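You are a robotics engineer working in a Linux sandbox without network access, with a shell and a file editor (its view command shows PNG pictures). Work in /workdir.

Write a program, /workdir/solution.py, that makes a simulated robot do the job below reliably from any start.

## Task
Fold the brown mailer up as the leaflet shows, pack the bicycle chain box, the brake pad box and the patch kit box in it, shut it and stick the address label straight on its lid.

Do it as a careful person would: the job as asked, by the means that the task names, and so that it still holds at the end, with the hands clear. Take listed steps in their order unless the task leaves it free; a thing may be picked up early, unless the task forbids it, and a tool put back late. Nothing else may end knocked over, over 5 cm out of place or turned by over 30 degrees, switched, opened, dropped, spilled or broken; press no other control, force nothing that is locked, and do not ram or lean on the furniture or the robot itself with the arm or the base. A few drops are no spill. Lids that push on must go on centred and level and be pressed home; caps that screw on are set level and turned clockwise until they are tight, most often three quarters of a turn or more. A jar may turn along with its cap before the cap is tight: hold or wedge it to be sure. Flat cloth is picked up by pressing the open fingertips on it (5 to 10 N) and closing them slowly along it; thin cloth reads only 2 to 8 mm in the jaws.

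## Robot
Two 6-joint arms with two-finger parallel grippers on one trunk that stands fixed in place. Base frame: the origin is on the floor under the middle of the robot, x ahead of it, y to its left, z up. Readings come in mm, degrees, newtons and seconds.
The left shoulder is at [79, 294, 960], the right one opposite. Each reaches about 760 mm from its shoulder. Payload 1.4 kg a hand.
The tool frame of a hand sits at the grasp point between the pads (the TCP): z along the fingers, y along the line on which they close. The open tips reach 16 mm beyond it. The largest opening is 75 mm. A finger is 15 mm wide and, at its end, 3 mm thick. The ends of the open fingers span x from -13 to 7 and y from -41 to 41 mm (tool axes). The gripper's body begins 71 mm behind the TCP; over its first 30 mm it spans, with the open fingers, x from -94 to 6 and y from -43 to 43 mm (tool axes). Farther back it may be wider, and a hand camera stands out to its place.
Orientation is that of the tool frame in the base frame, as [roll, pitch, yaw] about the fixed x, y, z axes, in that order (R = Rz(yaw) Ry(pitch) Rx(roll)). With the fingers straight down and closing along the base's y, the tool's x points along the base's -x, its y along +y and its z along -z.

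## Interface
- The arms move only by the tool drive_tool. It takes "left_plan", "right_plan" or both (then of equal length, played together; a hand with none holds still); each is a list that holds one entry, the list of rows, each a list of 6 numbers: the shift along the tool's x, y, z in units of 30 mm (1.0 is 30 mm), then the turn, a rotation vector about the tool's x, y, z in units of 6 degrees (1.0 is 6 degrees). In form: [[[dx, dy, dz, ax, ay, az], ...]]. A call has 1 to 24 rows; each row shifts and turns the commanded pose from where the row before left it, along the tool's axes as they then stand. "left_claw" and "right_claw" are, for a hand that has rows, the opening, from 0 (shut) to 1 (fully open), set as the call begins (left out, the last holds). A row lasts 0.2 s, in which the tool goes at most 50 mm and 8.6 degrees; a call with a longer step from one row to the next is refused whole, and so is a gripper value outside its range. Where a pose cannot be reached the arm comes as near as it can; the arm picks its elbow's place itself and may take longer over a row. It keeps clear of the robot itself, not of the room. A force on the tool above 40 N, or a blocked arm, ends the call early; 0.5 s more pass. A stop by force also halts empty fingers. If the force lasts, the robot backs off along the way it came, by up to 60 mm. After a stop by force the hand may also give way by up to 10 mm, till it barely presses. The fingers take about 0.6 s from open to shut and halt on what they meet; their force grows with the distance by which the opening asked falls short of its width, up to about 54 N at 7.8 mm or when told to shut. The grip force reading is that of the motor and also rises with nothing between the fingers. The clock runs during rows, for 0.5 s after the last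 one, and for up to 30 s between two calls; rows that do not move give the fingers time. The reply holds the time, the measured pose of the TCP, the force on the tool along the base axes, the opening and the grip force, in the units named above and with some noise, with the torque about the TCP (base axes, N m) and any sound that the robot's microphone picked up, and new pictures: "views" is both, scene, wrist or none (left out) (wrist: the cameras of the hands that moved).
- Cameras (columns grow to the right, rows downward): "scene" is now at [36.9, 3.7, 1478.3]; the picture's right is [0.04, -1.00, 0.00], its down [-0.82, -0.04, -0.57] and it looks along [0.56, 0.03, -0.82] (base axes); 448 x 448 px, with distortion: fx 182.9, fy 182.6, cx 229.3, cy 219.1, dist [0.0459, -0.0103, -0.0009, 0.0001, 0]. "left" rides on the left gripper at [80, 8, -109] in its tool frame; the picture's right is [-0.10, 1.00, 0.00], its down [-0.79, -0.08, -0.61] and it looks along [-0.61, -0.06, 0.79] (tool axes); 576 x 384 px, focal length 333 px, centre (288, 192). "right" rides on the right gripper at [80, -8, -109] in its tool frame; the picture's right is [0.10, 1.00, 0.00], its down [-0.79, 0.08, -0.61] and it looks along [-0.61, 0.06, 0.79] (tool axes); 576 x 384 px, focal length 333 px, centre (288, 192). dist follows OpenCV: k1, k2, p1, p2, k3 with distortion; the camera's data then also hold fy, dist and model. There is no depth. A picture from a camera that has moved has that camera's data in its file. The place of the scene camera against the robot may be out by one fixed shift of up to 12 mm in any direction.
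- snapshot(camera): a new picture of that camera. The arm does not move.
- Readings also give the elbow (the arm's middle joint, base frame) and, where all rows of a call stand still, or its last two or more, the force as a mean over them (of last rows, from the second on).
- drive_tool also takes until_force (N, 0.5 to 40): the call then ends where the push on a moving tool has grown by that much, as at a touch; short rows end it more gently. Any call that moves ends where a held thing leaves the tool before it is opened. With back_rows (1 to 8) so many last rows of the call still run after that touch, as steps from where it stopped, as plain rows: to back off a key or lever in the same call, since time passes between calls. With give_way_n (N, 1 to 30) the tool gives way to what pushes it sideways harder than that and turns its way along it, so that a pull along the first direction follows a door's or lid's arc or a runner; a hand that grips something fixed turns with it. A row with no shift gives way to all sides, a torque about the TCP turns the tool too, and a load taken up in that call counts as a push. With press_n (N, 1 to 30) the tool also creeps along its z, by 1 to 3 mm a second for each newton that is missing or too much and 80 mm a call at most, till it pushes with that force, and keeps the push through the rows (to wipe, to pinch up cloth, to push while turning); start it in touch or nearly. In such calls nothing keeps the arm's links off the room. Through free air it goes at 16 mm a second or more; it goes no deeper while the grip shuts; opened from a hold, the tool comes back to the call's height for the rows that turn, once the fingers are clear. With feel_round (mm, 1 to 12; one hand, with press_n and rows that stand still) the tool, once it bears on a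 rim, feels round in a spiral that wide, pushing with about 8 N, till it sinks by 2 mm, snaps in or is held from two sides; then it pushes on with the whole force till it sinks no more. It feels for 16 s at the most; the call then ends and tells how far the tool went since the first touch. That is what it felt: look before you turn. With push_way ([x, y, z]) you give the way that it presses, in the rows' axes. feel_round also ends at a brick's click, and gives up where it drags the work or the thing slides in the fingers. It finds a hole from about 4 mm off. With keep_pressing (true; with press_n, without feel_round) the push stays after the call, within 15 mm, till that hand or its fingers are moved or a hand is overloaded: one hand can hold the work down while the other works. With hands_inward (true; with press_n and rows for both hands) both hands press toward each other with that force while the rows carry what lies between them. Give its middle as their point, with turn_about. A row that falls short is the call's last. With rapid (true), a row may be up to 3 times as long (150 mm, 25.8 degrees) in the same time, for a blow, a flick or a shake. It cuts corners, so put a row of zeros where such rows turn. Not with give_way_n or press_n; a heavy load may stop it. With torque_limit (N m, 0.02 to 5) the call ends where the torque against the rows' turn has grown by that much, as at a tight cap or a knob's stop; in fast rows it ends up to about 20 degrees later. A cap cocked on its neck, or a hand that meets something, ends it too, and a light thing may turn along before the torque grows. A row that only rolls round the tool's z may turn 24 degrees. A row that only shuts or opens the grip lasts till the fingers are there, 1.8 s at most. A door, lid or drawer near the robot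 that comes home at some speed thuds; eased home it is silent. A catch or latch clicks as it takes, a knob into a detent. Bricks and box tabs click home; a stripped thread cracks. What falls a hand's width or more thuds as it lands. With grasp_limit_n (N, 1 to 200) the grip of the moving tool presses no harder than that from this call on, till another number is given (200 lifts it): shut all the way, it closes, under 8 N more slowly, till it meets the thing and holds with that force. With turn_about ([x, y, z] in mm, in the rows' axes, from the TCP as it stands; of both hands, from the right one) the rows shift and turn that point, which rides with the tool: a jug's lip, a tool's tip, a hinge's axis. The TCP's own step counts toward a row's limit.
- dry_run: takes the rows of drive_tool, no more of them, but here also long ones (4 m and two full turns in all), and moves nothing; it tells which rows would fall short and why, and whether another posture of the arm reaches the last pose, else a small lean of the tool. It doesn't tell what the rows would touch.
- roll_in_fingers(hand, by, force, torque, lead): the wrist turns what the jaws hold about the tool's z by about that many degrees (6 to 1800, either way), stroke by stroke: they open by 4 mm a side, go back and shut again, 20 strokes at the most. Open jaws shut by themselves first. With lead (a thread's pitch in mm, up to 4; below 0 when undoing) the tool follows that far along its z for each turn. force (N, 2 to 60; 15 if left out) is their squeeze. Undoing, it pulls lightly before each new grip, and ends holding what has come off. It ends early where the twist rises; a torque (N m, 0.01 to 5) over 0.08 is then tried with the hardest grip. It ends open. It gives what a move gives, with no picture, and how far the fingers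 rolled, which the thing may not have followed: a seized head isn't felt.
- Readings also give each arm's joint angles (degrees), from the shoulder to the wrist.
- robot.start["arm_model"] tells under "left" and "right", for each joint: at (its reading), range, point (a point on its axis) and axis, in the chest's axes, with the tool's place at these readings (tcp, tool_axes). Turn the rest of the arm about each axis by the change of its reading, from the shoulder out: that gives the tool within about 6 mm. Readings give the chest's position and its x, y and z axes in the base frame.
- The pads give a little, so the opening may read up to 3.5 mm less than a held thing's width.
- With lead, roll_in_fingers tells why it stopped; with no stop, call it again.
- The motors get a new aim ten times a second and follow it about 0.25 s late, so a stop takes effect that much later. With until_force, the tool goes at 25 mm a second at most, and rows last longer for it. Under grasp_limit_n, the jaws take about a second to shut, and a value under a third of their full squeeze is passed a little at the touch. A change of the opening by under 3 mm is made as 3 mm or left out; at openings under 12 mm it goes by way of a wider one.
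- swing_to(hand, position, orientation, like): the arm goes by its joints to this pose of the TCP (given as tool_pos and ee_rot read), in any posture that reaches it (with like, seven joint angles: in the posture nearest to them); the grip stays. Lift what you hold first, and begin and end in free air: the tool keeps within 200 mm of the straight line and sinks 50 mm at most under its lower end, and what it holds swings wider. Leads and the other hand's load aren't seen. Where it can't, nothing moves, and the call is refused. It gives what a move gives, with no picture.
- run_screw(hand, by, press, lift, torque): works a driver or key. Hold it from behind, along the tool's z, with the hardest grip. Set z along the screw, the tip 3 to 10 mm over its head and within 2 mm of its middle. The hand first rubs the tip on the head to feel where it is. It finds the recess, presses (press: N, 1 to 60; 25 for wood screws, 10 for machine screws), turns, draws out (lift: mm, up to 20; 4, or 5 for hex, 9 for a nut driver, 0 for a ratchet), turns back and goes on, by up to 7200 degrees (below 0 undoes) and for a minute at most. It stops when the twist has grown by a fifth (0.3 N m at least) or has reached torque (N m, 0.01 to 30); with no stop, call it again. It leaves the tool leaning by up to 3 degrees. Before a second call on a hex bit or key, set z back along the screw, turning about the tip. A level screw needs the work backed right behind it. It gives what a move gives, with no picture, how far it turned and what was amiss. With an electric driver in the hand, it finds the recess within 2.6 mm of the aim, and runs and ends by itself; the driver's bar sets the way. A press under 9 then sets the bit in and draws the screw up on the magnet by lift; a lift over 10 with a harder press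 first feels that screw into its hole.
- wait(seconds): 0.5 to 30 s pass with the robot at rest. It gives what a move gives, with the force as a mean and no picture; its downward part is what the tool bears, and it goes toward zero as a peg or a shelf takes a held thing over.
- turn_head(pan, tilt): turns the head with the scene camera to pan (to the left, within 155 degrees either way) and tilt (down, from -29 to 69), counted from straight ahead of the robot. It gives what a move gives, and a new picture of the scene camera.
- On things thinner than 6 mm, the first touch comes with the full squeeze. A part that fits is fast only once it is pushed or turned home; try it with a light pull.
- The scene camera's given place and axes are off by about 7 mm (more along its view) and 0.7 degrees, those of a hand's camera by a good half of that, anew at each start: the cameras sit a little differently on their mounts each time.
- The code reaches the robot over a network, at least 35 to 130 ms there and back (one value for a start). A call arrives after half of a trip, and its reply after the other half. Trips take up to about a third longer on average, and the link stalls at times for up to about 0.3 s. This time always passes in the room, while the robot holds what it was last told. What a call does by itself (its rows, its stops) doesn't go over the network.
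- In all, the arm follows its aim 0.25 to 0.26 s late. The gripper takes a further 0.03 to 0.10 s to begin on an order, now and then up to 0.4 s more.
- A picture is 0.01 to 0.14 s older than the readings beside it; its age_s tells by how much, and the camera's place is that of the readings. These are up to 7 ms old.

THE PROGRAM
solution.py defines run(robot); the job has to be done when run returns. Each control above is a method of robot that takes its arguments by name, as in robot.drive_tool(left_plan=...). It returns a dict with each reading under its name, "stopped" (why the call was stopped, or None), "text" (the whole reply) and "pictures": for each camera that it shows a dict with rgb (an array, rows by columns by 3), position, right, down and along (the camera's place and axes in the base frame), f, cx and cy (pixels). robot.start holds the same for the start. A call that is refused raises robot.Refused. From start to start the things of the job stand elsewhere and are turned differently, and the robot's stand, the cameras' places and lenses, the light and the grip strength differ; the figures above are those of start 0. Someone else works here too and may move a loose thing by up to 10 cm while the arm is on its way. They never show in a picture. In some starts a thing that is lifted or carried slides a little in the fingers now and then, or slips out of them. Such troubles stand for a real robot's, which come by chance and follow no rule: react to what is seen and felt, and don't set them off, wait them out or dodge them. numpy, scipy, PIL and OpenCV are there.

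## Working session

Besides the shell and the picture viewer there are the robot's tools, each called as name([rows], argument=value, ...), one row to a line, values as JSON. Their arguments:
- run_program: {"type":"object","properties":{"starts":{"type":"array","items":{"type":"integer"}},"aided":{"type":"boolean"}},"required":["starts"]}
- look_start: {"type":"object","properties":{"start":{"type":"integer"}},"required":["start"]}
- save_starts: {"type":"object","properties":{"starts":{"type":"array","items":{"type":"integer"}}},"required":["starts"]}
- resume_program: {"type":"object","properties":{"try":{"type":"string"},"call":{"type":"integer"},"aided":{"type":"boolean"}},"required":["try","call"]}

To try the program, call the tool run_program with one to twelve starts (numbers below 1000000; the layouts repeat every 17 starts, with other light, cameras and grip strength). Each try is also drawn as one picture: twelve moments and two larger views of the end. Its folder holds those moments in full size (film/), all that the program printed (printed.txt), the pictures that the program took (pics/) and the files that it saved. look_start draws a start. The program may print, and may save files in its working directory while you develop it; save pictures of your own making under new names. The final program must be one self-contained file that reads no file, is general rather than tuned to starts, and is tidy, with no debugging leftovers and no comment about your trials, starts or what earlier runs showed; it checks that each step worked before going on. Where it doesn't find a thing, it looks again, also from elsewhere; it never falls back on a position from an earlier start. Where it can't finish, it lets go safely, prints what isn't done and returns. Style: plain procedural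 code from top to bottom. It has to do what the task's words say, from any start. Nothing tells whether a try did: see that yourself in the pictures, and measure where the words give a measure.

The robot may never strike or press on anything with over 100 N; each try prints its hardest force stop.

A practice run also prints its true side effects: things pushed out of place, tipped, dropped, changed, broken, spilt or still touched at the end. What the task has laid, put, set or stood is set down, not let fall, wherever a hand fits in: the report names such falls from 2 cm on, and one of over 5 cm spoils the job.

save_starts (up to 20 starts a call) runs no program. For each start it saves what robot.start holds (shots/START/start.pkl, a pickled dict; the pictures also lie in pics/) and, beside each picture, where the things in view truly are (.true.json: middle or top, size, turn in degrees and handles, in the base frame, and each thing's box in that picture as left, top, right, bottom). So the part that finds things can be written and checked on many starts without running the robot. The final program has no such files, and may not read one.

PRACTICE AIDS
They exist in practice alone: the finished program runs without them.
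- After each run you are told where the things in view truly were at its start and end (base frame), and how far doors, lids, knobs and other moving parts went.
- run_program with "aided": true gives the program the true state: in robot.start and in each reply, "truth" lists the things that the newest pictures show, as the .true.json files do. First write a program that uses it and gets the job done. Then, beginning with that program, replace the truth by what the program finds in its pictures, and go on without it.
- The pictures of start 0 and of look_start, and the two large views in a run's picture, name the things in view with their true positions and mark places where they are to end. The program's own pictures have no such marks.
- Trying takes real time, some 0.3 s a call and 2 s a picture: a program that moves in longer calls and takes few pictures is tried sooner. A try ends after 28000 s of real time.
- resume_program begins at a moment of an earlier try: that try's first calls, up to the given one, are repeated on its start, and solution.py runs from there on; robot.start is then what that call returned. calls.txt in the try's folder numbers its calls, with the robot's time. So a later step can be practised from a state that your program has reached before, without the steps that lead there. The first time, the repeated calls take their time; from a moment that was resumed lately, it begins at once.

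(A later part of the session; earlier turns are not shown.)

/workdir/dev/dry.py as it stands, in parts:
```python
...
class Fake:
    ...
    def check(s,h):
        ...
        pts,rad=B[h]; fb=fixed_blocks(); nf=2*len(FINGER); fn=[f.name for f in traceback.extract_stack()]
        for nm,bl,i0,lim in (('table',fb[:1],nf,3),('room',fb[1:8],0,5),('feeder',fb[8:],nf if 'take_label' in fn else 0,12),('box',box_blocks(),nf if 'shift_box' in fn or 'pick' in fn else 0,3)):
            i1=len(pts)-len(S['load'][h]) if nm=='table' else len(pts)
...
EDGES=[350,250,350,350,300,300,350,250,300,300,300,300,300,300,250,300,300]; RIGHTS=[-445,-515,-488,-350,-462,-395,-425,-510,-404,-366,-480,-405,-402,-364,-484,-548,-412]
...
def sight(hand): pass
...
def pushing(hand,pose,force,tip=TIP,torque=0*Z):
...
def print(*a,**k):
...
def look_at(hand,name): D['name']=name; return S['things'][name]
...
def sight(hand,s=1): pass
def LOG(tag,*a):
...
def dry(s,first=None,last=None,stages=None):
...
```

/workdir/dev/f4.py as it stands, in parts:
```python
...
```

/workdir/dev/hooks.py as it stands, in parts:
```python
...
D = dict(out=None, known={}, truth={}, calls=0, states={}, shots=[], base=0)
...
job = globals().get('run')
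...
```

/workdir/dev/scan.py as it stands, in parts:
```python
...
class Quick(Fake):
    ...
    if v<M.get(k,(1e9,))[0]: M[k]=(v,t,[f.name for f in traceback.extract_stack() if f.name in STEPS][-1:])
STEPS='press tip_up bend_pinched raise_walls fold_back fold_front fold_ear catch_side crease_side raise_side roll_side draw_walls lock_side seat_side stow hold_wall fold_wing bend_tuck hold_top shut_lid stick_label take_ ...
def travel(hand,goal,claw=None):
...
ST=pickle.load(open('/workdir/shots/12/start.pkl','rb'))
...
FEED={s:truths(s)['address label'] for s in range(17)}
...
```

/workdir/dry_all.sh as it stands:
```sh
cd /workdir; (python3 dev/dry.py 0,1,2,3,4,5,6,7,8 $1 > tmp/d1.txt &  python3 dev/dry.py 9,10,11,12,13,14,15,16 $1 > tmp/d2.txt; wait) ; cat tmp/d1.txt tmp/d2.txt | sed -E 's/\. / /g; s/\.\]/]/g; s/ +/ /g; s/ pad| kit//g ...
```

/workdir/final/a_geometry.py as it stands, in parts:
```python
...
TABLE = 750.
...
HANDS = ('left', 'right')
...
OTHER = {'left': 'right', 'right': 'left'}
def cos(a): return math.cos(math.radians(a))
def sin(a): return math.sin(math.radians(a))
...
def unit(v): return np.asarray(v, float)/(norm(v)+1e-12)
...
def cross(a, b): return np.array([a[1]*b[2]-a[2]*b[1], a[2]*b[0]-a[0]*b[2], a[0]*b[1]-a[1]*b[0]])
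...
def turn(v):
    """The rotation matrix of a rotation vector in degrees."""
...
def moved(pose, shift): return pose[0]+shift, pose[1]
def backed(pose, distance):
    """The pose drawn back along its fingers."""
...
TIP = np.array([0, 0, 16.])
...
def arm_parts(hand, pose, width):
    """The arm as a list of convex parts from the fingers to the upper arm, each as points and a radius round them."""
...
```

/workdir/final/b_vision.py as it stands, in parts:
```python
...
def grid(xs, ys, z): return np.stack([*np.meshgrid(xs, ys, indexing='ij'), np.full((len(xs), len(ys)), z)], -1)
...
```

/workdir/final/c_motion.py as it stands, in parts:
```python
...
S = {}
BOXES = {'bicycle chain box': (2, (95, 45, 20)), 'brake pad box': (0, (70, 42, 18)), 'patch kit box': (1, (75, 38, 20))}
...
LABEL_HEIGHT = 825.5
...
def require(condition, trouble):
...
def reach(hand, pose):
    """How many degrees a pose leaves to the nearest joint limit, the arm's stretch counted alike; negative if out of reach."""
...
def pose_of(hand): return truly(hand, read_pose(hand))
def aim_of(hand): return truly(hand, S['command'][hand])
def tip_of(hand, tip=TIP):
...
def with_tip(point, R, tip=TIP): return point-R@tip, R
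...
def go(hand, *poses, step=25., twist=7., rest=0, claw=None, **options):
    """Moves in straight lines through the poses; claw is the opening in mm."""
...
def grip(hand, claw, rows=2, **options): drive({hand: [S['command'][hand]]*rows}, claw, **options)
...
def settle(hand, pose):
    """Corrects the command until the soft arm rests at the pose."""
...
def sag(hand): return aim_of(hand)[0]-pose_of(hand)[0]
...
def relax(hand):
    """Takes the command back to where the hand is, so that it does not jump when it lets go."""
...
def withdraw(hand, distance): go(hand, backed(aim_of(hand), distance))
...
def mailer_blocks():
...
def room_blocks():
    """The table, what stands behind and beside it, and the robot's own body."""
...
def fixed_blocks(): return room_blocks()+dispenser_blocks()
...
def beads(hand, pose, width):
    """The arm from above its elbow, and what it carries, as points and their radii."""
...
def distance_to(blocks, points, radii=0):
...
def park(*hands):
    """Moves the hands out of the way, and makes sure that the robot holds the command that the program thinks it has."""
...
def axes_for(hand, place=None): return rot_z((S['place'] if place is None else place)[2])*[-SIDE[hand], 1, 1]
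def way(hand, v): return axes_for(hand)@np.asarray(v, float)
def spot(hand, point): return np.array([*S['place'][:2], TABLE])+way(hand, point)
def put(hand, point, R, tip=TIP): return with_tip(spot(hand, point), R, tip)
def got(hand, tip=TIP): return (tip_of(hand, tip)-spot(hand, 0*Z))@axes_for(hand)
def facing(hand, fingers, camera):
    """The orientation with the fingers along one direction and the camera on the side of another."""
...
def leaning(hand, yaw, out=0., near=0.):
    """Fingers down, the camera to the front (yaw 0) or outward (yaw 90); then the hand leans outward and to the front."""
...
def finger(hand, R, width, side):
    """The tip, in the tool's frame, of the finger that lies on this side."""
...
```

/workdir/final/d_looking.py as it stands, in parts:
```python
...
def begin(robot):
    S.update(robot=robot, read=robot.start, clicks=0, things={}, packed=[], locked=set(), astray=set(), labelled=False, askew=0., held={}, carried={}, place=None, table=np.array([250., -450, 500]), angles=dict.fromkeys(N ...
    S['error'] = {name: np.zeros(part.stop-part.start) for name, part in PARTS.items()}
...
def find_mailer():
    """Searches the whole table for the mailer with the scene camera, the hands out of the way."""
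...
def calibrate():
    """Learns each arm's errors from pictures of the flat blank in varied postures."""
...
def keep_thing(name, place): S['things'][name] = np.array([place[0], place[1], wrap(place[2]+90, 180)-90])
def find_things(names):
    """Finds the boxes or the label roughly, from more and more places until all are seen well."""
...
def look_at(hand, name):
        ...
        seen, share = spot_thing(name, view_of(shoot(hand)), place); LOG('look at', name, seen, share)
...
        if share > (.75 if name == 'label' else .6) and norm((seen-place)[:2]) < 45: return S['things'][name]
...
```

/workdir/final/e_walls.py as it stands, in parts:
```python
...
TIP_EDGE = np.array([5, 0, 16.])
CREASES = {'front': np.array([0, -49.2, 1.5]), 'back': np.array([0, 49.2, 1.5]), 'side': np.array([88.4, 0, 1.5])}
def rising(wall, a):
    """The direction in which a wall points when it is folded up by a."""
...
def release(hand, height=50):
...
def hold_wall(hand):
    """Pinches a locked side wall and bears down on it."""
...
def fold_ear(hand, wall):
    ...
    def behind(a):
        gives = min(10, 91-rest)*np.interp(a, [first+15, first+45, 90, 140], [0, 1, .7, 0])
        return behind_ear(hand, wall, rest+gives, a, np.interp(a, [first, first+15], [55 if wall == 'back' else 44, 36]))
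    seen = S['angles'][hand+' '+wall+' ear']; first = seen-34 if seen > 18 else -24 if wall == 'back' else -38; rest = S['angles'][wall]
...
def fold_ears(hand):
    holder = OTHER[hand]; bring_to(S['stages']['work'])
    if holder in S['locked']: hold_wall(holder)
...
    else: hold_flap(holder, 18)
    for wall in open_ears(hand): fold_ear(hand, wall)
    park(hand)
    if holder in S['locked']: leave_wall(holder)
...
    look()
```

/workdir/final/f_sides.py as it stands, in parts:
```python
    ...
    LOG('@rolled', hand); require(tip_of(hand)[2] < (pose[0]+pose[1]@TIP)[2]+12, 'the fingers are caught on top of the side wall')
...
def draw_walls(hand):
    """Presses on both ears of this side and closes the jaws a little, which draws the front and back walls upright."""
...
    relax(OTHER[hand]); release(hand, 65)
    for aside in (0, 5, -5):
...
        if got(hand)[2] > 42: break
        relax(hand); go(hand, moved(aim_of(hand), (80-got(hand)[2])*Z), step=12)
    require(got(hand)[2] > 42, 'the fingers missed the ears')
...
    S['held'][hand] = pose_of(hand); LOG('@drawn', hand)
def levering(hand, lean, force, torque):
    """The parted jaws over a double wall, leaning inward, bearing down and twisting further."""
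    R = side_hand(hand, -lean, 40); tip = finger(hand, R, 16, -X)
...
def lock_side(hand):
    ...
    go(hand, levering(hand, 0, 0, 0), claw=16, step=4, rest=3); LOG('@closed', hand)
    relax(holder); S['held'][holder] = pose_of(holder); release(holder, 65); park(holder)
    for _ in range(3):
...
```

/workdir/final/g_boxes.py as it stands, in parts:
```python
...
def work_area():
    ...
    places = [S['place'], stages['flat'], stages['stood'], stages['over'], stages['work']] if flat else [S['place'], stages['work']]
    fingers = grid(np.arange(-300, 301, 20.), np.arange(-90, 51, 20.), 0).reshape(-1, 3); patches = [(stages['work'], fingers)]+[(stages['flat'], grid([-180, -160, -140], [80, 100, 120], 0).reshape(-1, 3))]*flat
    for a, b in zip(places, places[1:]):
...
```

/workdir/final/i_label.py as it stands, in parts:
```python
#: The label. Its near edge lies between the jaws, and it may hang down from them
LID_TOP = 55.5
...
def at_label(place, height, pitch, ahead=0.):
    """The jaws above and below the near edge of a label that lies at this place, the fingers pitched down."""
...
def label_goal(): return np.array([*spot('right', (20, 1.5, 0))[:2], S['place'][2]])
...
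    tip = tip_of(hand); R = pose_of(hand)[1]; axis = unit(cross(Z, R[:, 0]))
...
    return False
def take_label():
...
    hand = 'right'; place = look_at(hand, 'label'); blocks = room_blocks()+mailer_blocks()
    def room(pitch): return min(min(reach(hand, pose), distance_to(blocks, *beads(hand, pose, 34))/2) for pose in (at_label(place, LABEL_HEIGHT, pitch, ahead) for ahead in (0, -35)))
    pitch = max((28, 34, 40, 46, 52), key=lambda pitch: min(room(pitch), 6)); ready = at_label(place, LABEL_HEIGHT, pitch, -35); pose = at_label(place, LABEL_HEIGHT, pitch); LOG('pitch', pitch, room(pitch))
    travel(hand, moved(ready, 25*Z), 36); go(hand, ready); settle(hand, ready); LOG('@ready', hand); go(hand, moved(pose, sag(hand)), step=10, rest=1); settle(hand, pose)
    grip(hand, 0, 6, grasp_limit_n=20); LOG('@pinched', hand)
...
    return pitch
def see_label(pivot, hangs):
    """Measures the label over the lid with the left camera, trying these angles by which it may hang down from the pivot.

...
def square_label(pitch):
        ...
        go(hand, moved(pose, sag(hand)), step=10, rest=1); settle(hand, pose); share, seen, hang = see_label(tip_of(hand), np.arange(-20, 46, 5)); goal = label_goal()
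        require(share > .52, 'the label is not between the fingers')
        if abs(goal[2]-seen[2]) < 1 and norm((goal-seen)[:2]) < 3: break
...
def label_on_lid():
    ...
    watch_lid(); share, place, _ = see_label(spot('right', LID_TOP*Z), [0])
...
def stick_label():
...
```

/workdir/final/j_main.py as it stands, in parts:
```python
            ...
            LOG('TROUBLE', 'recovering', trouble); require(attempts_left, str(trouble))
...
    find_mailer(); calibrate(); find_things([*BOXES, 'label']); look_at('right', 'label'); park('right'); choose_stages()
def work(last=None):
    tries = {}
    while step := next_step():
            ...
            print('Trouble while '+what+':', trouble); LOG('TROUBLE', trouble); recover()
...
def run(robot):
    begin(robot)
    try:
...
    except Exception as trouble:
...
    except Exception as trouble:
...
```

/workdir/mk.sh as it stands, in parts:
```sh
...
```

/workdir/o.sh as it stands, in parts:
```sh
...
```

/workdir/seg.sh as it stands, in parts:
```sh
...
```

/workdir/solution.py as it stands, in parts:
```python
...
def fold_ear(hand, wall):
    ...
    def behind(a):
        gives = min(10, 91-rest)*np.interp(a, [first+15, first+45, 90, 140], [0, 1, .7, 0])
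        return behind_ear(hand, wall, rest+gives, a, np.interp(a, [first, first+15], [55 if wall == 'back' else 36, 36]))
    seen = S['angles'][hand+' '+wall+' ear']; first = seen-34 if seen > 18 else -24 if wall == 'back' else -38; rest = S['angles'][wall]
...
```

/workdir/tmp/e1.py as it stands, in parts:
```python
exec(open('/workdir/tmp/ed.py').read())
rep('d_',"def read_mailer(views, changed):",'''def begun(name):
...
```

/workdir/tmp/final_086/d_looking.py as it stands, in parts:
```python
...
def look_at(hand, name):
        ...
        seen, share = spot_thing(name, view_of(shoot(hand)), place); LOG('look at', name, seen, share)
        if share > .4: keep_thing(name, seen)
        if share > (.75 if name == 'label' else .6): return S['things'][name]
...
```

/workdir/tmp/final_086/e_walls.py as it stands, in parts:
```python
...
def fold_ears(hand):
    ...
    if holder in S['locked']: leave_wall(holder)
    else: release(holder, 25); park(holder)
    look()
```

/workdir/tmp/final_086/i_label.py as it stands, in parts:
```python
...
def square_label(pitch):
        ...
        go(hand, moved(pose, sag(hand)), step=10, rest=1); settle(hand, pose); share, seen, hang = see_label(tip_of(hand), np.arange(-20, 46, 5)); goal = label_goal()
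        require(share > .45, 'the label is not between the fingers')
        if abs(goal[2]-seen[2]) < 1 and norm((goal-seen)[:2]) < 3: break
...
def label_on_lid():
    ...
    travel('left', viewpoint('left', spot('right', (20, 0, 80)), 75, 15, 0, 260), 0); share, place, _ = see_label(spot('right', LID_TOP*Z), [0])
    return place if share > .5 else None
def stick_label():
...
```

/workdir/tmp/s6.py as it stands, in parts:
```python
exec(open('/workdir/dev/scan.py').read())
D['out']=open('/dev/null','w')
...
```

resume_program(try="088_start208", call=254, aided=true)

```text
start 208: the program ran to its end; ended at 618 s after 82 calls; force stops 0; side effects: none; picture: runs/100_start208/film.png
truly, at the start (base frame, mm): brown mailer middle [482.0, -6.0, 751.0], turned -100.0 degrees; bicycle chain box middle [457.0, 357.0, 760.0], turned -156.0 degrees; brown mailer inside top [486.0, -6.0, 753.0], turned -100.0 degrees; brake pad box middle [651.0, 264.0, 759.0], turned 140.0 degrees; patch kit box middle [435.0, -379.0, 760.0], turned -4.0 degrees; address label middle [579.0, -228.0, 826.0], turned -112.0 degrees; brown mailer right front ear middle [389.0, -97.0, 751.0], turned to -0.0 degrees (shut 90.0, open 0.0); brown mailer left front ear middle [427.0, 112.0, 751.0], turned to -0.0 degrees (shut 90.0, open 0.0); brown mailer front wall middle [407.0, 8.0, 751.0], turned to 0.0 degrees (shut 90.0, open 0.0); brown mailer right inner wall middle [450.0, -180.0, 751.0], turned to -0.0 degrees (shut 90.0, open 0.0); brown mailer right wall top middle [456.0, -150.0, 751.0], turned to -0.0 degrees (shut 90.0, open 0.0); brown mailer right outer wall middle [461.0, -120.0, 751.0], turned to -0.0 degrees (shut 90.0, open 0.0); brown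 mailer left outer wall middle [503.0, 108.0, 751.0], turned to -0.0 degrees (shut 90.0, open 0.0); brown mailer left wall top middle [508.0, 139.0, 751.0], turned to -0.0 degrees (shut 90.0, open 0.0); brown mailer left inner wall middle [514.0, 168.0, 751.0], turned to -0.0 degrees (shut 90.0, open 0.0); brown mailer right back ear middle [537.0, -124.0, 751.0], turned to 0.0 degrees (shut 90.0, open 0.0)
truly, at the end (base frame, mm): brown mailer middle [399.0, 77.0, 752.0], turned -94.0 degrees; bicycle chain box middle [451.0, 415.0, 760.0], turned -180.0 degrees; brown mailer inside top [403.0, 77.0, 753.0], turned -94.0 degrees; brake pad box middle [651.0, 264.0, 759.0], turned 140.0 degrees; patch kit box middle [435.0, -379.0, 760.0], turned -4.0 degrees; address label middle [579.0, -228.0, 826.0], turned -112.0 degrees; brown mailer left front ear middle [373.0, 168.0, 780.0], turned to 78.1 degrees (shut 90.0, open 0.0); brown mailer left inner wall middle [411.0, 253.0, 752.0], turned to 0.0 degrees (shut 90.0, open 0.0); brown mailer left wall top middle [409.0, 223.0, 752.0], turned to 1.2 degrees (shut 90.0, open 0.0); brown mailer left outer wall middle [407.0, 193.0, 751.0], turned to 0.0 degrees (shut 90.0, open 0.0); brown mailer left lid wing middle [484.0, 168.0, 850.0], turned to 1.2 degrees (shut 90.0, open 0.0); brown mailer front wall middle [346.0, 80.0, 778.0], turned to 81.4 degrees (shut 90.0, open 0.0); brown mailer left back ear middle [441.0, 163.0, 782.0], turned to 79.9 degrees (shut 90.0, open 0.0); brown mailer right inner wall middle [388.0, -100.0, 752.0], turned to 0.0 degrees (shut 90.0, open 0.0); brown mailer right wall top middle [390.0, -70.0, 752.0], turned to 0.2 degrees (shut 90.0, open 0.0); brown mailer lid middle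 [478.0, 72.0, 850.0], turned to -0.3 degrees (shut 90.0, open 0.0)
truly, parts that move: brown mailer right front ear turns from 90 (shut) to 0 (open) degrees: -0 at the start, -12.6 to 138.4 on the way, 78.8 at the end; brown mailer left front ear turns from 90 (shut) to 0 (open) degrees: -0 at the start, -12.6 to 137.8 on the way, 78.1 at the end; brown mailer front wall turns from 90 (shut) to 0 (open) degrees: 0 at the start, 0 to 87.8 on the way, 81.4 at the end; brown mailer right inner wall turns from 90 (shut) to 0 (open) degrees: -0 at the start, -0 to -0 on the way, 0 at the end; brown mailer right wall top turns from 90 (shut) to 0 (open) degrees: -0 at the start, -0 to 0.2 on the way, 0.2 at the end; brown mailer right outer wall turns from 90 (shut) to 0 (open) degrees: -0 at the start, -0 to -0 on the way, -0 at the end; brown mailer left outer wall turns from 90 (shut) to 0 (open) degrees: -0 at the start, -0 to -0 on the way, 0 at the end; brown mailer left wall top turns from 90 (shut) to 0 (open) degrees: -0 at the start, -0 to 1.2 on the way, 1.2 at the end
```

```bash
cd /workdir; sh o.sh; sh seg.sh 088_start204 820 900; sh seg.sh 088_start219 915 990
```

```text
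== runs/100_start208
263 @@start r [136 82 33] [-1 2 -0] w0 
265 @@mid r [66 15 23] [-2 -1 -1] w0 
270 @ear r [56 23 16] [0 0 -1] w0 bw=75 rbe=144 B[1 -2 0] t0
279 @@start r [108 -80 15] [-2 0 -1] w0 
281 @@mid r [69 -15 13] [-2 2 -1] w0 
284 @ear r [60 -20 17] [-1 -1 -0] w0 fw=84 rfe=138 rbe=83 B[0 -2 0] t0
296 look 0.91 at [400 77 -94] err [0.8 1.5 -0.1] lbe+7 lwt+6 | fw=84 bw=75 lfe=-13 lbe=-4 rfe=79 rbe=83
305 @@start l [134 82 28] [-1 1 -1] w0 
307 @@mid l [66 22 27] [-1 -0 -0] w0 
310 @ear l [55 24 19] [-2 -2 2] w0 lbe=141 bw=74 B[2 -1 0] t0
319 @@start l [108 -83 13] [1 2 -1] w0 
321 @@mid l [71 -14 11] [1 1 -1] w0 
324 @ear l [60 -21 20] [0 0 0] w0 lfe=138 lbe=80 fw=81 B[2 -1 0] t0
336 look 0.91 at [399 78 -94] err [-0.3 1.4 0 ] lwt+4 | fw=81 bw=74 lfe=78 lbe=80 rfe=79 rbe=83
END calls 82 sim 617.7 real 310 cpu 9
== 088_start204
822 @shut r [6 -60 56] [-3 -0 -2] w71 l=86 tf=93 B[-3 0 -1] t0
834 look 0.97 at [409 77 -92] err [-1.2 5 -0.1] fw+29 l+9 llw+9 lwt-6 liw+7 rlw+7 rwt-4 riw+5 | fw=89 bw=91 l=92 tf=88 lfe=89 lbe=89 llw=96 low=90 lwt=94 liw=85 rfe=89 rb
834 STEP sticking the label on 
837 label 0.40 [-19.7 -15 0.3] 0.00 
840 look at label [522.3 -270.7 74.8] 0.91 err [-2.7 -1.7 0.8]
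840 pitch 28 15.3 
846 @ready r [330 76 75] [-0 -0 -0] w36 B[1 0 0] t0
850 @pinched r [339 112 76] [0 1 -1] w0 B[1 0 0] t0
852 @rock r [339 114 78] [1 0 3] w2 10 2.5 B[1 0 0] t0
854 @rock r [339 113 78] [-1 3 2] w3 -10 1.8 B[1 0 0] t0
856 @taken r [338 94 84] [0 -6 12] w1 B[1 0 0] t0
857 resync right [-7.9 -3.8 23.3] 
860 !! heard: thud, thud
860 !! 14 (right hand): the held thing left the tool
866 label 0.26 [-26.1 -32.4 -85.7] 44.4 
880 look 0.96 at [409 77 -92] err [-0.8 4.7 0 ] tf-5 llw+9 lwt-6 liw+7 rlw+6 rwt-4 riw+5 | fw=89 bw=91 l=92 tf=88 lfe=89 lbe=89 llw=96 low=90 lwt=94 liw=85 rfe=89 rbe=89 
880 STEP sticking the label on 
883 label 0.41 [-19.9 -14.1 0.1] 0.00 
886 look at label [489.6 -385.6 0.4] 0.28 err [88.6 -732.6 -33.6]
888 look at label None 0 
== 088_start219
919 look 0.97 at [414 52 -94] err [2.6 -0.4 -0 ] llw+9 lwt-6 liw+6 rlw+7 rwt-4 riw+5 | fw=89 bw=91 l=92 tf=88 lfe=89 lbe=89 llw=94 low=90 lwt=94 liw=86 rfe=89 rbe=89 rlw=
919 STEP sticking the label on 
922 label 0.41 [-20.2 -14.1 0.2] 0.00 
925 look at label [591.2 -304.3 112.3] 0.96 err [1.2 -5.3 0.3]
925 pitch 28 13.4 
931 @ready r [364 158 78] [-0 -0 -0] w36 B[1 0 0] t0
937 @pinched r [349 189 78] [0 3 0] w0 B[1 0 0] t0
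939 @rock r [350 190 80] [1 -0 5] w1 10 5.5 B[1 0 0] t0
941 @rock r [348 189 80] [-1 -2 0] w1 -10 5.1 B[1 0 0] t0
943 @rock r [353 191 82] [0 5 2] w1 14 6.1 B[1 0 0] t0
945 @rock r [348 189 80] [-1 0 1] w1 -14 5.8 B[1 0 0] t0
947 @rock r [356 193 84] [-1 1 3] w1 18 6.8 B[1 0 0] t0
949 @rock r [349 199 108] [-0 0 0] w0 -18 -2.2 B[1 0 0] t0
951 @taken r [349 189 133] [0 0 0] w0 B[1 0 0] t0
960 label 0.75 [0.1 5.6 3.9] 30.2 
966 label 0.74 [4.9 -1 -1.1] 34.9 
972 label 0.72 [1.3 -0.6 -0.3] 34.5 
974 @laid r [23 -18 63] [-3 0 -2] w0 B[1 1 0] t0
984 @slipped r [25 -48 66] [1 -0 1] w8 B[1 1 0] t0
990 label 0.89 [1.7 -4.6 -0.9] 0.00 
```

```bash
cd /workdir; cat > tmp/e.py <<'EOF'
exec(open('/workdir/tmp/ed.py').read())
rep('e_',"[55 if wall == 'back' else 36, 36]","[55 if wall == 'back' else 44, 36]")
rep('e_',"""    if holder in S['locked']: hold_wall(holder)
    else: hold_flap(holder, 18)
""","""    if holder in S['locked']: hold_wall(holder)
    elif S['angles'][holder+' outer'] > 12: hold_floor(holder)
    else: hold_flap(holder, 18)
""")
rep('e_',"else: release(holder, 25); park(holder)","else: release(holder); park(holder)")
redef('f_','draw_walls','''
def ear_top(hand, wall):
    """The middle of a folded ear's upper edge."""
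    upright = np.clip(S['angles'][wall], 55, 90); fold = S['angles'][hand+' '+wall+' ear']
    return CREASES[wall]+86.5*X+48.7*rising(wall, upright)+25*(cos(fold)*X+sin(fold)*rising(wall, upright+90))
def draw_walls(hand):
    """Presses on both ears of this side and closes the jaws a little, which draws the front and back walls upright."""
    R = leaning(hand, 90, 15, 1); front, back = ear_top(hand, 'front'), ear_top(hand, 'back'); x, y, _ = (front+back)/2; first = float(np.clip(back[1]-front[1], 62, 75))
    def on_ears(inward, y, z, force=0): return pushing(hand, put(hand, (x-inward, y, z), R), way(hand, -force*(Z+.07*X)))
    relax(OTHER[hand]); release(hand, 65)
    for aside in (0, 5, -5):
        go(hand, on_ears(-8, y, 85), claw=first, rest=1); sight(hand, 3); go(hand, on_ears(aside, y, 70), rest=1); settle(hand, on_ears(aside, y, 66)); offset = sag(hand)*[1, 1, 0]
        go(hand, moved(on_ears(aside, y, 55), offset), moved(on_ears(aside+2, y, 54, 18), offset), step=7, rest=1); LOG('@@ears', hand, y, first)
        if got(hand)[2] > 42: break
        relax(hand); go(hand, moved(aim_of(hand), (80-got(hand)[2])*Z), step=12)
    require(got(hand)[2] > 42, 'the fingers missed the ears')
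    for share in (.4, .75, 1): go(hand, moved(on_ears(aside+2+8*share, y*(1-share), 54-4*share, 18), offset), claw=first+(46-first)*share, rest=1)
    S['held'][hand] = pose_of(hand); LOG('@drawn', hand)
''')
redef('i_','take_label','''
def rock_loose(hand):
    """Rocks the pinched label from side to side under a light upward pull. Returns whether the hand has risen with it."""
    tip = tip_of(hand); R = pose_of(hand)[1]; axis = unit(cross(Z, R[:, 0]))
    for a, pull in ROCKING:
        for rolled in (turn(axis*a)@R, turn(-axis*a)@R):
            aim = pushing(hand, with_tip(tip, rolled), pull*Z); go(hand, aim, step=5, twist=4, rest=2, claw=0, grasp_limit_n=200)
            risen = tip_of(hand)[2]-tip[2]; asked = (aim[0]+aim[1]@TIP-tip)[2]; LOG('@@rock', hand, a, risen, asked)
            if risen > max(13, asked-14): return True
    go(hand, with_tip(tip, R), step=5, twist=4, rest=2)
    return False
def take_label():
    """Pinches the label where it juts from its dispenser and takes it off. Returns the fingers' pitch."""
    hand = 'right'; place = look_at(hand, 'label'); blocks = room_blocks()+mailer_blocks()
    def room(pitch): return min(min(reach(hand, pose), distance_to(blocks, *beads(hand, pose, 34))/2) for pose in (at_label(place, LABEL_HEIGHT, pitch, ahead) for ahead in (0, -35)))
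    pitch = max((28, 34, 40, 46, 52), key=lambda pitch: min(room(pitch), 6)); ready = at_label(place, LABEL_HEIGHT, pitch, -35); pose = at_label(place, LABEL_HEIGHT, pitch); LOG('pitch', pitch, room(pitch))
    travel(hand, moved(ready, 25*Z), 36); go(hand, ready); settle(hand, ready); LOG('@ready', hand); go(hand, moved(pose, sag(hand)), step=10, rest=1); settle(hand, pose)
    grip(hand, 0, 6, grasp_limit_n=20); LOG('@pinched', hand)
    require(rock_loose(hand), 'the label did not come off its dispenser')
    go(hand, moved(pose, 40*Z), moved(pose, 60*Z), step=10); LOG('@taken', hand)
    return pitch
''')
rep('i_',"LID_TOP = 55.5\n","LID_TOP = 55.5\nROCKING = ((10, 3), (14, 3), (18, 3), (21, 3.5), (24, 4), (26, 4.5), (26, 5))\n")
rep('i_',"require(share > .45,","require(share > .52,")
rep('i_',"return place if share > .5 else None","return place if share > .6 else None")
rep('d_',"if share > .4: keep_thing(name, seen)","if share > (.6 if name == 'label' else .4): keep_thing(name, seen)")
redef('j_','run','''
def unfinished():
    left = ['the mailer is not folded up']*(len(S['locked']) < 2)+['the '+name+' is not packed' for name in BOXES if name not in S['packed']]
    return left+['the lid is not shut']*int(S['angles']['lid'] < 80)+['the label is not on the lid']*(not S['labelled'])+['the label is not straight']*int(S['askew'] > 5)
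def run(robot):
    begin(robot)
    try:
        prepare(); work()
    except Exception as trouble:
        print('Stopping:', trouble); LOG('GAVE UP', trouble)
    try: let_go()
    except Exception as trouble:
        print('The hands could not be moved clear:', trouble)
    print('Not done: '+'; '.join(unfinished()) if unfinished() else 'The mailer is packed, shut and labelled.')
''')
redef('j_','prepare','''
def prepare():
    park(*HANDS); S['read'] = S['robot'].turn_head(pan=0, tilt=58)
    find_mailer(); calibrate(); find_things([*BOXES, 'label']); look_at('right', 'label'); park('right'); choose_stages()
''')
rep('d_',"labelled=False,","labelled=False, askew=0.,")
EOF
python3 tmp/e.py; cat > dev/f2.py <<'EOF'
D_TRIES = 4
EOF
grep -n "prepare\|tries" dev/dry.py dev/scan.py dev/off.py dev/f*.py | cut -c1-200; cat dev/dry.py | cut -c1-260
```

```text
dev/dry.py:82:    st=pickle.load(open(f'/workdir/shots/{s}/start.pkl','rb')); F=Fake(st); begin(F); T=truths(s); S['place']=T['brown mailer']; S['place'][2]=wrap(S['place'][2]+90)-90; D['ev']=[]; D['l
dev/f3.py:2:    resume(robot, [('084_start0',367),('084_start7',407),('084_start15',373)]); S['locked']=[]; D['tries']=2
"""kinematic dry run over the layouts: python3 dev/dry.py 0,1,2 [first step] [last step]"""
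exec(open('/workdir/dev/off.py').read()); import json
class Refused(Exception): pass
FOOT=[]
class Fake:
    Refused=Refused
    def __init__(s,st): s.start=st; s.seen={}; s.p={h:(np.array(st[h+'_tool_pos']),Rotation.from_euler('xyz',st[h+'_ee_rot'],degrees=True).as_matrix()) for h in HANDS}; s.w={h:75 for h in HANDS}; s.t=0; s.n=0
    def warn(s,kind,v,txt=''):
        names=[f.name for f in traceback.extract_stack()[3:] if f.name not in('go','drive','drive_tool','warn','check','<listcomp>','<lambda>','track','work','arrive','ease','settle','grip','relax')]
        k=(kind,'>'.join(names[-2:]))
        if k not in s.seen or v<s.seen[k][0]: s.seen[k]=(v,txt)
    def check(s,h):
        q=inverse(h,s.p[h]); m=np.minimum(q-JOINT_LOW,JOINT_HIGH-q)
        if m.min()<2: s.warn('limit '+h[0],m.min(),'j%d'%(m.argmin()+1))
        if q[2]<19: s.warn('straight '+h[0],q[2]-14)
        B={k:beads(k,s.p[k],s.w[k]) for k in HANDS}; g=gap_between(B['left'],B['right'])
        if g<3: s.warn('gap',g)
        pts,rad=B[h]; fb=fixed_blocks(); nf=2*len(FINGER); fn=[f.name for f in traceback.extract_stack()]
        for nm,bl,i0,lim in (('table',fb[:1],nf,3),('room',fb[1:8],0,5),('feeder',fb[8:],nf if 'take_label' in fn else 0,12),('box',box_blocks(),nf if 'shift_box' in fn or 'pick' in fn else 0,3)):
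            i1=len(pts)-len(S['load'][h]) if nm=='table' else len(pts)
            if bl and (d:=distance_to(bl,pts[i0:i1],rad[i0:i1]))<lim: s.warn(nm+' '+h[0],d)
        if 'travel' in fn and S['place'] is not None and (d:=distance_to(mailer_blocks(),pts,rad))<4: s.warn('mailer '+h[0],d)
        if 'label' in S['things'] and S['place'] is not None and not {'slide','shift_box','clear_away'}&set(fn) and (d:=distance_to(fb[8:],carried(panel_poses(S['place'],S['angles']),EDGE_PANEL,EDGE_POINT)))<8: s.warn('card-feeder',d)
        if not {'shift_box','pack','take_label'}&set(fn): FOOT.append((pts-rad[:,None]*Z)[pts[:,2]-rad<TABLE+28])
    def reply(s):
        r=dict(time=s.t,stopped=None,text='click' if 'lock_side' in [f.name for f in traceback.extract_stack()] else '')
        for h in HANDS:
            w=s.w[h]; fn=[f.name for f in traceback.extract_stack()]
            if w==0 and 'hold_wall' in fn: w=8
            if w==0 and ('pick' in fn and h==s.last or h in S['carried']): w=BOXES[S['carried'].get(h,D.get('name'))][1][1]-1
            r.update({h+'_gripper_force':0,h+'_tool_pos':s.p[h][0].tolist(),h+'_ee_rot':Rotation.from_matrix(s.p[h][1]).as_euler('xyz',degrees=True).tolist(),h+'_width':w,h+'_wrist_force':[0,0,0],h+'_joint angles':np.insert(inverse(h,s.p[h]),2,0).tolist()})
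        s.n+=1; return r
    def drive_tool(s,**k):
        n=max(len(k[h+'_plan'][0]) for h in HANDS if h+'_plan' in k); s.t+=.2*n+.6
        for i in range(n):
            for h in HANDS:
                if h+'_plan' in k:
                    if h+'_claw' in k: s.w[h]=k[h+'_claw']*75
                    r=np.array(k[h+'_plan'][0][i]); p,R=s.p[h]; s.last=h
                    if norm(r[:3])*30>50 or norm(r[3:])*6>8.6: s.warn('row',0,str(r))
                    s.p[h]=(p+R@r[:3]*30,R@turn(r[3:]*6))
                    if (i%2==0 or i==n-1) and norm(r)>1e-6: s.check(h)
        return s.reply()
    def wait(s,seconds): s.t+=seconds; return s.reply()
def truths(s):
    T={}
    for f in glob.glob(f'/workdir/shots/{s}/pics/*.true.json'):
        J=json.load(open(f)); J=J if isinstance(J,list) else J.get('things',J); T.update({t['name']:np.array([*t['centre'][:2],t['yaw']]) for t in J if 'centre' in t and 'yaw' in t})
    if s==2: T['brake pad box']=np.array([560,260,30.])
    return T
EDGES=[350,250,350,350,300,300,350,250,300,300,300,300,300,300,250,300,300]; RIGHTS=[-445,-515,-488,-350,-462,-395,-425,-510,-404,-366,-480,-405,-402,-364,-484,-548,-412]
def look(expected=None,hands=HANDS):
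    expect(expected or {})
    for hand in hands:
        for yaw in (50,) if len(hands)==2 else (75,10): travel(hand,overlook(hand,yaw),0)
        park(hand)
def look_pose(hand,a): return viewpoint(hand, spot(hand, (0, 15, 40)), 50, 12, 0, 340)
def sight(hand): pass
real_pushing=pushing
def pushing(hand,pose,force,tip=TIP,torque=0*Z):
    r=reach(hand,real_pushing(hand,pose,force,tip,torque))
    if r<0: S['robot'].warn('pushlimit '+hand[0],r)
    return pose
def print(*a,**k):
    if not str(a[0]).startswith('Trouble'): __builtins__['print'](*a,**k) if isinstance(__builtins__,dict) else __builtins__.print(*a,**k)
def look_at(hand,name): D['name']=name; return S['things'][name]
def shoot(h): return None
def view_of(s): return None
def spot_thing(n,v,p=None): return p,1
def see_label(pivot,hangs): return (1 if len(hangs)>1 or D.get('laid') else 0),label_goal(),10
def overhang(hand,name): travel(hand, viewpoint(hand, spot('right', STOWAGE[name][0]), 10, 0, 0, 300), 0); return 0*X
def fit_block(v,g,*a): return g,1
def box_contrast(*a): pass
def sight(hand,s=1): pass
def LOG(tag,*a):
    if tag=='TROUBLE': D['ev'].append('TROUBLE %s %s'%([(f.name,f.lineno) for f in traceback.extract_tb(a[0].__traceback__)[1:4]],a[0])); raise KeyError('stop')
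    if tag=='route' and a[2]<6: D['ev'].append('route %s %s %s %d'%(traceback.extract_stack()[-4].name,a[0],[int(i) for i in a[1]],a[2]))
    if tag=='@laid': D['laid']=1
    if tag=='stages': D['ev'].append('y%d'%a[1][1])
    if tag in('shift','pull','pitch'): D['ev'].append(tag+' '+' '.join(fmt(x.round() if isinstance(x,np.ndarray) else x)[:40].replace('bicycle ','').replace(' box','') for x in a))
def dry(s,first=None,last=None,stages=None):
    st=pickle.load(open(f'/workdir/shots/{s}/start.pkl','rb')); F=Fake(st); begin(F); T=truths(s); S['place']=T['brown mailer']; S['place'][2]=wrap(S['place'][2]+90)-90; D['ev']=[]; D['laid']=0; D['tries']=4
    S['table']=np.array([EDGES[s],RIGHTS[s],RIGHTS[s]+950.])
    for n in BOXES: keep_thing(n,T[n])
    keep_thing('label',T['address label']); choose_stages(); S['stages'].update(stages or {})
    try:
        park(*HANDS)
        if first: first(); F.seen={}
        work(last)
    except KeyError as e: pass
    except Exception as e: D['ev'].append('CRASH %s %r'%([(f.name,f.lineno) for f in traceback.extract_tb(sys.exc_info()[2])[-4:]],e))
    return F
def report(s,F):
    print('==',s,'calls',F.n,'t',round(F.t),{k:v.round().astype(int).tolist() for k,v in S['stages'].items()} if D.get('showstages') else '',' | '.join(D['ev'])); print('   ','; '.join('%s %s %d%s'%(*k,v[0],' '+v[1] if v[1] else '') for k,v in F.seen.items()),
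if __name__=='__main__' and len(sys.argv)>1:
    for s in map(int,sys.argv[1].split(',')): report(s,dry(s,last=sys.argv[2] if len(sys.argv)>2 else None))
```

```bash
cd /workdir; python3 - <<'EOF'
s=open('dev/dry.py').read()
s=s.replace("def sight(hand,s=1): pass\n","def sight(hand,s=1): pass\nreal_rock=rock_loose\ndef rock_loose(hand): real_rock(hand); return True\n")
open('dev/dry.py','w').write(s)
EOF
cat > dev/f2.py <<'EOF'
def main(robot):
    D['strict']=0; D['tries']=4; job(robot)
EOF
sh mk.sh dev/f2.py; time sh dry_all.sh
```

```text
== 0 calls 538 t 1028 y76 | shift brake [481 412 -81] 0 [480 420 0] | route park left [0, 4, 1] 2 | pitch 28 28.9
 card-feeder travel 0; gap lock_side>release -9
== 1 calls 561 t 1058 y76 | shift chain [367 281 -141] 0 [540 340 -30] | shift brake [512 241 -166] 0 [520 260 -60] | route park left [0, 4, 1] 2 | shift patch [328 -309 -10] 10 [340 -300 -30] | pitch 46 8.4
 gap lock_side>release -9; feeder r shift_box>pick 2; feeder r shift_box>set_down 0
== 2 calls 550 t 1046 y76 | shift chain [426 272 -77] 0 [540 360 -30] | route park left [0, 4, 1] 2 | shift brake [560 260 -150] 10 [560 260 0] | pitch 28 22.6
 gap lock_side>release -9
== 3 calls 538 t 1026 y76 | shift patch [432 -236 -165] 0 [440 -280 0] | route park left [0, 4, 1] 2 | pitch 28 28.9
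 gap lock_side>release -9
== 4 calls 538 t 1027 y76 | shift chain [457 357 -156] 0 [450 420 0] | route park left [0, 4, 1] 2 | pitch 28 28.9
 gap lock_side>release -9
== 5 calls 543 t 1045 y86 | shift brake [359 370 -67] 0 [350 440 0] | route park left [0, 4, 1] 1 | pull chain [641 286 -68] | pitch 28 28.9
 gap lock_side>release -10; gap park>travel 2
== 6 calls 597 t 1193 y76 | shift patch [444 -169 -140] 0 [440 -280 0] | route park left [0, 4, 1] 2 | pull brake [626 315 -103] | shift brake [536 313 -103] 0 [520 320 0] | pitch 28 28.9
 gap lock_side>release -9
== 7 calls 572 t 1099 y86 | shift chain [360 280 -56] 0 [540 280 -30] | shift brake [469 208 -97] 0 [540 360 -30] | route park left [0, 4, 1] 1 | shift brake [540 360 -30] 10 [540 360 0] | pitch 40 8.6
 gap lock_side>release -10; gap park>travel 2
== 8 calls 539 t 1038 y96 | shift chain [405 350 -73] 0 [410 440 0] | route park left [0, 4, 1] 1 | pitch 28 24.8
 gap lock_side>release -12; gap park>travel 1
== 9 calls 560 t 1079 y96 | shift brake [377 361 -174] 0 [370 440 0] | shift patch [438 -170 -178] 20 [430 -260 0] | route park left [0, 4, 1] 1 | pitch 28 11.6
 feeder r shift_box>pick 9; gap lock_side>release -12; gap park>travel 1
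== 10 calls 550 t 1047 y76 | shift brake [435 343 -25] 0 [530 340 0] | route park left [0, 4, 1] 2 | shift chain [598 227 -74] 30 [610 220 0] | pitch 28 19.4
 gap lock_side>release -9
== 11 calls 549 t 1040 y76 | shift brake [434 372 -51] 0 [430 420 0] | shift patch [333 -180 -81] 0 [350 -280 0] | route park left [0, 4, 1] 2 | pitch 28 15.3
 gap lock_side>release -9; pushlimit r rock_loose>pushing -4; limit r rock_loose>rock_loose 0 j6
== 12 calls 555 t 1057 y76 | shift patch [405 -228 -153] 0 [410 -280 0] | route park left [0, 4, 1] 2 | pull brake [646 288 -110] | shift brake [556 290 -110] 0 [530 280 0] | pitch 28 19.8
 gap lock_side>release -9
== 13 calls 551 t 1054 y86 | shift chain [384 372 -35] 0 [390 440 0] | shift patch [389 -115 -169] 10 [390 -260 0] | route park left [0, 4, 1] 1 | pitch 28 11.9
 gap lock_side>release -10; gap park>travel 2; limit r rock_loose>rock_loose 0 j6; pushlimit r rock_loose>pushing -6
== 14 calls 549 t 1044 y76 | shift chain [347 275 -16] 0 [540 280 30] | shift brake [479 351 -106] 0 [520 400 0] | route park left [0, 4, 1] 2 | pitch 28 23.9
 gap lock_side>release -9
== 15 calls 550 t 1041 y36 | shift chain [395 282 -135] 20 [570 340 0] | shift brake [511 257 -126] 0 [510 260 0] | pitch 28 13.5
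 box l raise_walls>press -6; gap lock_side>release -4; limit r rock_loose>rock_loose 0 j6; pushlimit r rock_loose>pushing -5
== 16 calls 550 t 1050 y96 | shift chain [420 349 -180] 0 [410 440 0] | shift patch [367 -165 -62] 0 [370 -260 0] | route park left [0, 4, 1] 1 | pitch 28 15.3
 gap lock_side>release -12; gap park>travel 1
real	2m55.787s
user	5m25.333s
sys	0m1.153s
```

```bash
cd /workdir; cat > tmp/s9.py <<'EOF'
exec(open('/workdir/dev/scan.py').read())
F=Quick(ST); begin(F); S['place']=np.array([410,76,-91.])
for s in (15,1,7,14,8,9,16):
    S['table']=np.array([EDGES[s],RIGHTS[s],RIGHTS[s]+950.]); keep_thing('label',FEED[s]); blocks=fixed_blocks()[1:]; o=[]
    for y in (36,46,56,66,76,86,96):
        S['place']=np.array([410,y,-91.]); o.append([min(int(distance_to(blocks,*beads(h,p,40))) for p in (forking(h,215,14,47,40),behind_ear(h,'back',80,-24,55),behind_ear(h,'back',80,60,36))) for h in HANDS])
    print(s,FEED[s].round(),S['table'],o)
S['place']=np.array([410,76,-91.])
def parts_gap(a,b):
    names='f f palm wrist cam m5 link fore upper'.split(); best=(1e9,)
    for n,(p,r) in zip(names,a):
        for m,(q,t) in zip(names,b):
            best=min(best,(round(cdist(p,q).min()-r-t-13*(r>30)-13*(t>30)),n,m))
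    return best
for worker in HANDS:
    h=OTHER[worker]; R=side_hand(worker,0,40); w=put(worker,(72.5,5,27),R,finger(worker,R,16,-X))
    for nm,pose in (('ears',put(h,(81,0,50),leaning(h,90,15,1))),('floor',put(h,(23,-3,3),leaning(h,90,35.5,7)))):
        print(worker,nm,[parts_gap(arm_parts(worker,w,16),arm_parts(h,moved(pose,z*Z),40)) for z in (0,20,40,65)])
        print('    backed',[parts_gap(arm_parts(worker,w,16),arm_parts(h,backed(pose,z),40)) for z in (20,40,65,90)])
EOF
python3 tmp/s9.py; grep -n "release\|park" dev/x*.py dev/f4.py | head; sh seg.sh 096_start211 0 9999 | head -40
```

```text
15 [ 590. -299.  -68.] [ 300. -548.  402.] [[23, 78], [13, 78], [4, 78], [-4, 78], [-12, 78], [-18, 78], [-20, 78]]
1 [ 419. -367.  -91.] [ 250. -515.  435.] [[54, 19], [45, 25], [35, 32], [26, 41], [16, 50], [7, 60], [-1, 69]]
7 [ 441. -313.  -92.] [ 250. -510.  440.] [[59, -7], [49, -7], [40, 1], [30, 1], [21, 8], [11, 18], [2, 25]]
14 [ 509. -216.  -91.] [ 250. -484.  466.] [[83, -2], [74, 1], [64, 6], [55, 11], [45, 16], [35, 24], [25, 27]]
8 [ 553. -142.  -93.] [ 300. -404.  546.] [[86, 0], [86, 0], [86, 0], [86, 0], [86, 0], [86, 3], [86, 9]]
9 [ 536. -156. -124.] [ 300. -366.  584.] [[86, 0], [86, 0], [86, 0], [86, 3], [86, 6], [86, 11], [86, 17]]
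16 [ 537. -157. -111.] [ 300. -412.  538.] [[86, 0], [86, 0], [86, 0], [86, 0], [86, 3], [86, 8], [85, 12]]
left ears [(21, 'm5', 'm5'), (24, 'm5', 'm5'), (27, 'm5', 'palm'), (21, 'm5', 'f')]
    backed [(28, 'm5', 'm5'), (37, 'm5', 'palm'), (37, 'm5', 'f'), (37, 'm5', 'f')]
left floor [(18, 'm5', 'm5'), (15, 'm5', 'm5'), (15, 'm5', 'm5'), (20, 'link', 'f')]
    backed [(26, 'm5', 'm5'), (36, 'm5', 'm5'), (52, 'm5', 'm5'), (59, 'm5', 'f')]
right ears [(21, 'm5', 'link'), (12, 'm5', 'palm'), (2, 'm5', 'palm'), (-3, 'm5', 'f')]
    backed [(16, 'm5', 'palm'), (12, 'm5', 'palm'), (13, 'm5', 'f'), (13, 'm5', 'f')]
right floor [(19, 'palm', 'f'), (17, 'palm', 'f'), (15, 'm5', 'palm'), (-3, 'm5', 'palm')]
    backed [(29, 'palm', 'f'), (35, 'm5', 'palm'), (36, 'm5', 'palm'), (35, 'm5', 'palm')]
dev/f4.py:2:    begin(robot); park(*HANDS); rng=np.random.default_rng(0); out=[]
== 096_start211
416 rolled [79 6 24] [-1 0 -1] w22.8 g1 90.1 70.0 91.2 tab 64.03 4.39 fw=91.4 bw=85.0 
418 closed [84 1 20] [2 -1 -0] w16.4 g1 89.3 71.1 101.4 tab 74.77 1.97 fw=91.6 
422 alone [88 -2 18] [1 -1 0] w16.0 g0 89.3 72.4 100.4 tab 75.01 1.78 fw=91.4 bw=83.6 
424 tilt 6.0 is 5.7 P 3 [89 -4 19] [-1 1 -1] w16.4 g3 90.4 70.2 103.7 tab 76.13 1.65 fw=89.8 bw=83.6 
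425 @b r [89 -4 19] [-1 1 -1] w16 B[-5 -4 2] t1
426 !! w 4 (right hand): the held thing left the tool
428 tilt 12.0 is 11.9 P 4 [93 -4 19] [-1 -0 -2] w16.1 g6 90.4 77.3 103.0 tab 82.15 0.58 fw=89.5 bw=82.7 
429 @b r [93 -4 19] [-1 -0 -2] w16 B[-4 -3 2] t0
431 tilt 16.0 is 13.7 P 6 [84 -3 18] [-0 0 -3] w17.1 g8 90.4 75.1 105.1 tab 82.11 0.83 fw=89.4 bw=82.4 
432 @b r [84 -3 18] [-0 0 -3] w17 B[-3 8 3] t0
433 !! heard: click
434 tilt 20.0 is 16.8 P 8 [81 -4 18] [-2 1 -6] w18.6 g25 90.5 79.9 100.5 tab 82.19 0.27 fw=89.4 bw=82.5 CLICK
435 @b r [81 -4 18] [-2 1 -6] w19 B[-2 11 2] t0
437 tilt 24.0 is 18.2 P 10 [71 -3 18] [-3 1 -9] w18.8 g26 90.5 80.0 100.5 tab 82.29 0.26 fw=89.4 bw=82.7 CLICK
438 @b r [71 -3 18] [-3 1 -9] w19 B[1 22 1] t0
440 tilt 28.0 is 19.4 P 12 [62 -1 18] [-6 2 -11] w19.0 g28 90.5 80.8 99.6 tab 82.18 0.17 fw=89.3 bw=82.9 CLICK
441 @b r [62 -1 18] [-6 2 -11] w19 B[4 31 1] t1
443 tilt 32.0 is 20.6 P 12 [52 1 20] [-4 1 -13] w19.0 g35 90.5 81.0 99.4 tab 82.17 0.15 fw=89.2 bw=83.1 CLICK
444 @b r [52 1 20] [-4 1 -13] w19 B[6 41 1] t1
446 tilt 36.0 is 22.4 P 12 [43 2 24] [-5 3 -15] w19.2 g36 90.5 81.3 99.2 tab 82.27 0.11 fw=89.1 bw=83.2 CLICK
447 @b r [43 2 24] [-5 3 -15] w19 B[9 50 0] t2
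449 relaxed [38 4 31] [-6 3 -4] w17.6 g16 90.5 80.2 100.2 tab 82.19 0.24 fw=89.0 bw=83.7 CLICK
451 open [40 3 30] [-2 1 -0] w31.6 g0 89.6 79.8 99.4 tab 81.03 0.39 fw=89.0 bw=88.0 CLICK
453 @out r [29 -40 65] [2 -1 1] w32 B[0 50 -4] t0
454 out [29 -40 65] [2 -1 1] w31.6 g0 89.6 79.8 99.4 tab 81.03 0.39 fw=89.0 bw=88.3 CLICK
END calls 42 sim 751.1 real 115 cpu 3
```

```bash
cd /workdir; cat > tmp/e.py <<'EOF'
exec(open('/workdir/tmp/ed.py').read())
rep('f_',"relax(holder); S['held'][holder] = pose_of(holder); release(holder, 65); park(holder)","relax(holder); S['held'].pop(holder); withdraw(holder, 80); park(holder)")
EOF
python3 tmp/e.py; cat > tmp/s9.py <<'EOF'
exec(open('/workdir/dev/scan.py').read())
F=Quick(ST); begin(F); S['place']=np.array([372,50,-90.])
p=put('left', np.array([34, 96, 3]), facing('left', (-.78, -.19, -.596), X), TIP_EDGE)
pts,rad=beads('left',p,0); k=pts[:,2]-rad<TABLE+26
print(np.c_[((pts-spot('right',0*Z))@axes_for('right'))[k],rad[k]].round()[-14:])
EOF
python3 tmp/s9.py; sh mk.sh dev/f2.py; python3 dev/dry.py 8,15 | cut -c1-400
```

```text
[[ -35.   96.    2.    0.]
 [ -35.   98.    1.    0.]
 [ -29.  102.   21.    0.]
 [ -29.  107.   19.    0.]
 [ -41.   97.    6.    0.]
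 [ -41.  102.    5.    0.]
 [ -48.   99.   11.    0.]
 [ -48.  106.    9.    0.]
 [ -56.  100.   17.    0.]
 [ -56.  111.   14.    0.]
 [ -63.  102.   23.    0.]
 [ -63.  116.   18.    0.]
 [ -72.  122.   24.    0.]
 [-189.  110.   20.   17.]]
== 8 calls 539 t 1035  y96 | shift chain [405. 350. -73.] 0 [410. 440. 0.] | pitch 28 24.8
    
== 15 calls 550 t 1039  y36 | shift chain [ 395. 282. -135.] 20 [570. 340. 0.] | shift brake pad [ 511. 257. -126.] 0 [510. 260. 0.] | pitch 28 13.5
    box l raise_walls>press -6; limit r rock_loose>rock_loose 0 j6; pushlimit r rock_loose>pushing -5
```

```bash
cd /workdir; cat > tmp/e.py <<'EOF'
exec(open('/workdir/tmp/ed.py').read())
rep('g_',"grid([-180, -160, -140], [80, 100, 120], 0)","grid([-210, -185, -160, -140], [85, 110, 130], 0)")
EOF
python3 tmp/e.py; sh mk.sh dev/f2.py; (python3 dev/dry.py 15,1,14 fold > tmp/d1.txt & python3 dev/dry.py 7,2,10 fold > tmp/d2.txt; wait); cat tmp/d1.txt tmp/d2.txt | cut -c1-300; cp -r final tmp/final_101
```

```text
== 15 calls 86 t 172  y36 | shift chain [ 395. 282. -135.] 20 [570. 340. 0.] | shift brake pad [ 511. 257. -126.] 0 [550. 240. 90.]
    
== 1 calls 85 t 172  y76 | shift chain [ 367. 281. -141.] 0 [540. 340. -30.] | shift brake pad [ 512. 241. -166.] 0 [580. 220. 60.]
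    
== 14 calls 85 t 172  y76 | shift chain [347. 275. -16.] 0 [560. 280. 90.] | shift brake pad [ 479. 351. -106.] 0 [520. 400. 0.]
    
== 7 calls 96 t 203  y86 | shift chain [360. 280. -56.] 0 [540. 280. -30.] | shift brake pad [469. 208. -97.] 0 [540. 360. -30.]
    
== 2 calls 74 t 153  y76 | shift chain [426. 272. -77.] 0 [540. 360. -30.]
    
== 10 calls 74 t 153  y76 | shift brake pad [435. 343. -25.] 0 [530. 340. 0.]
    
```

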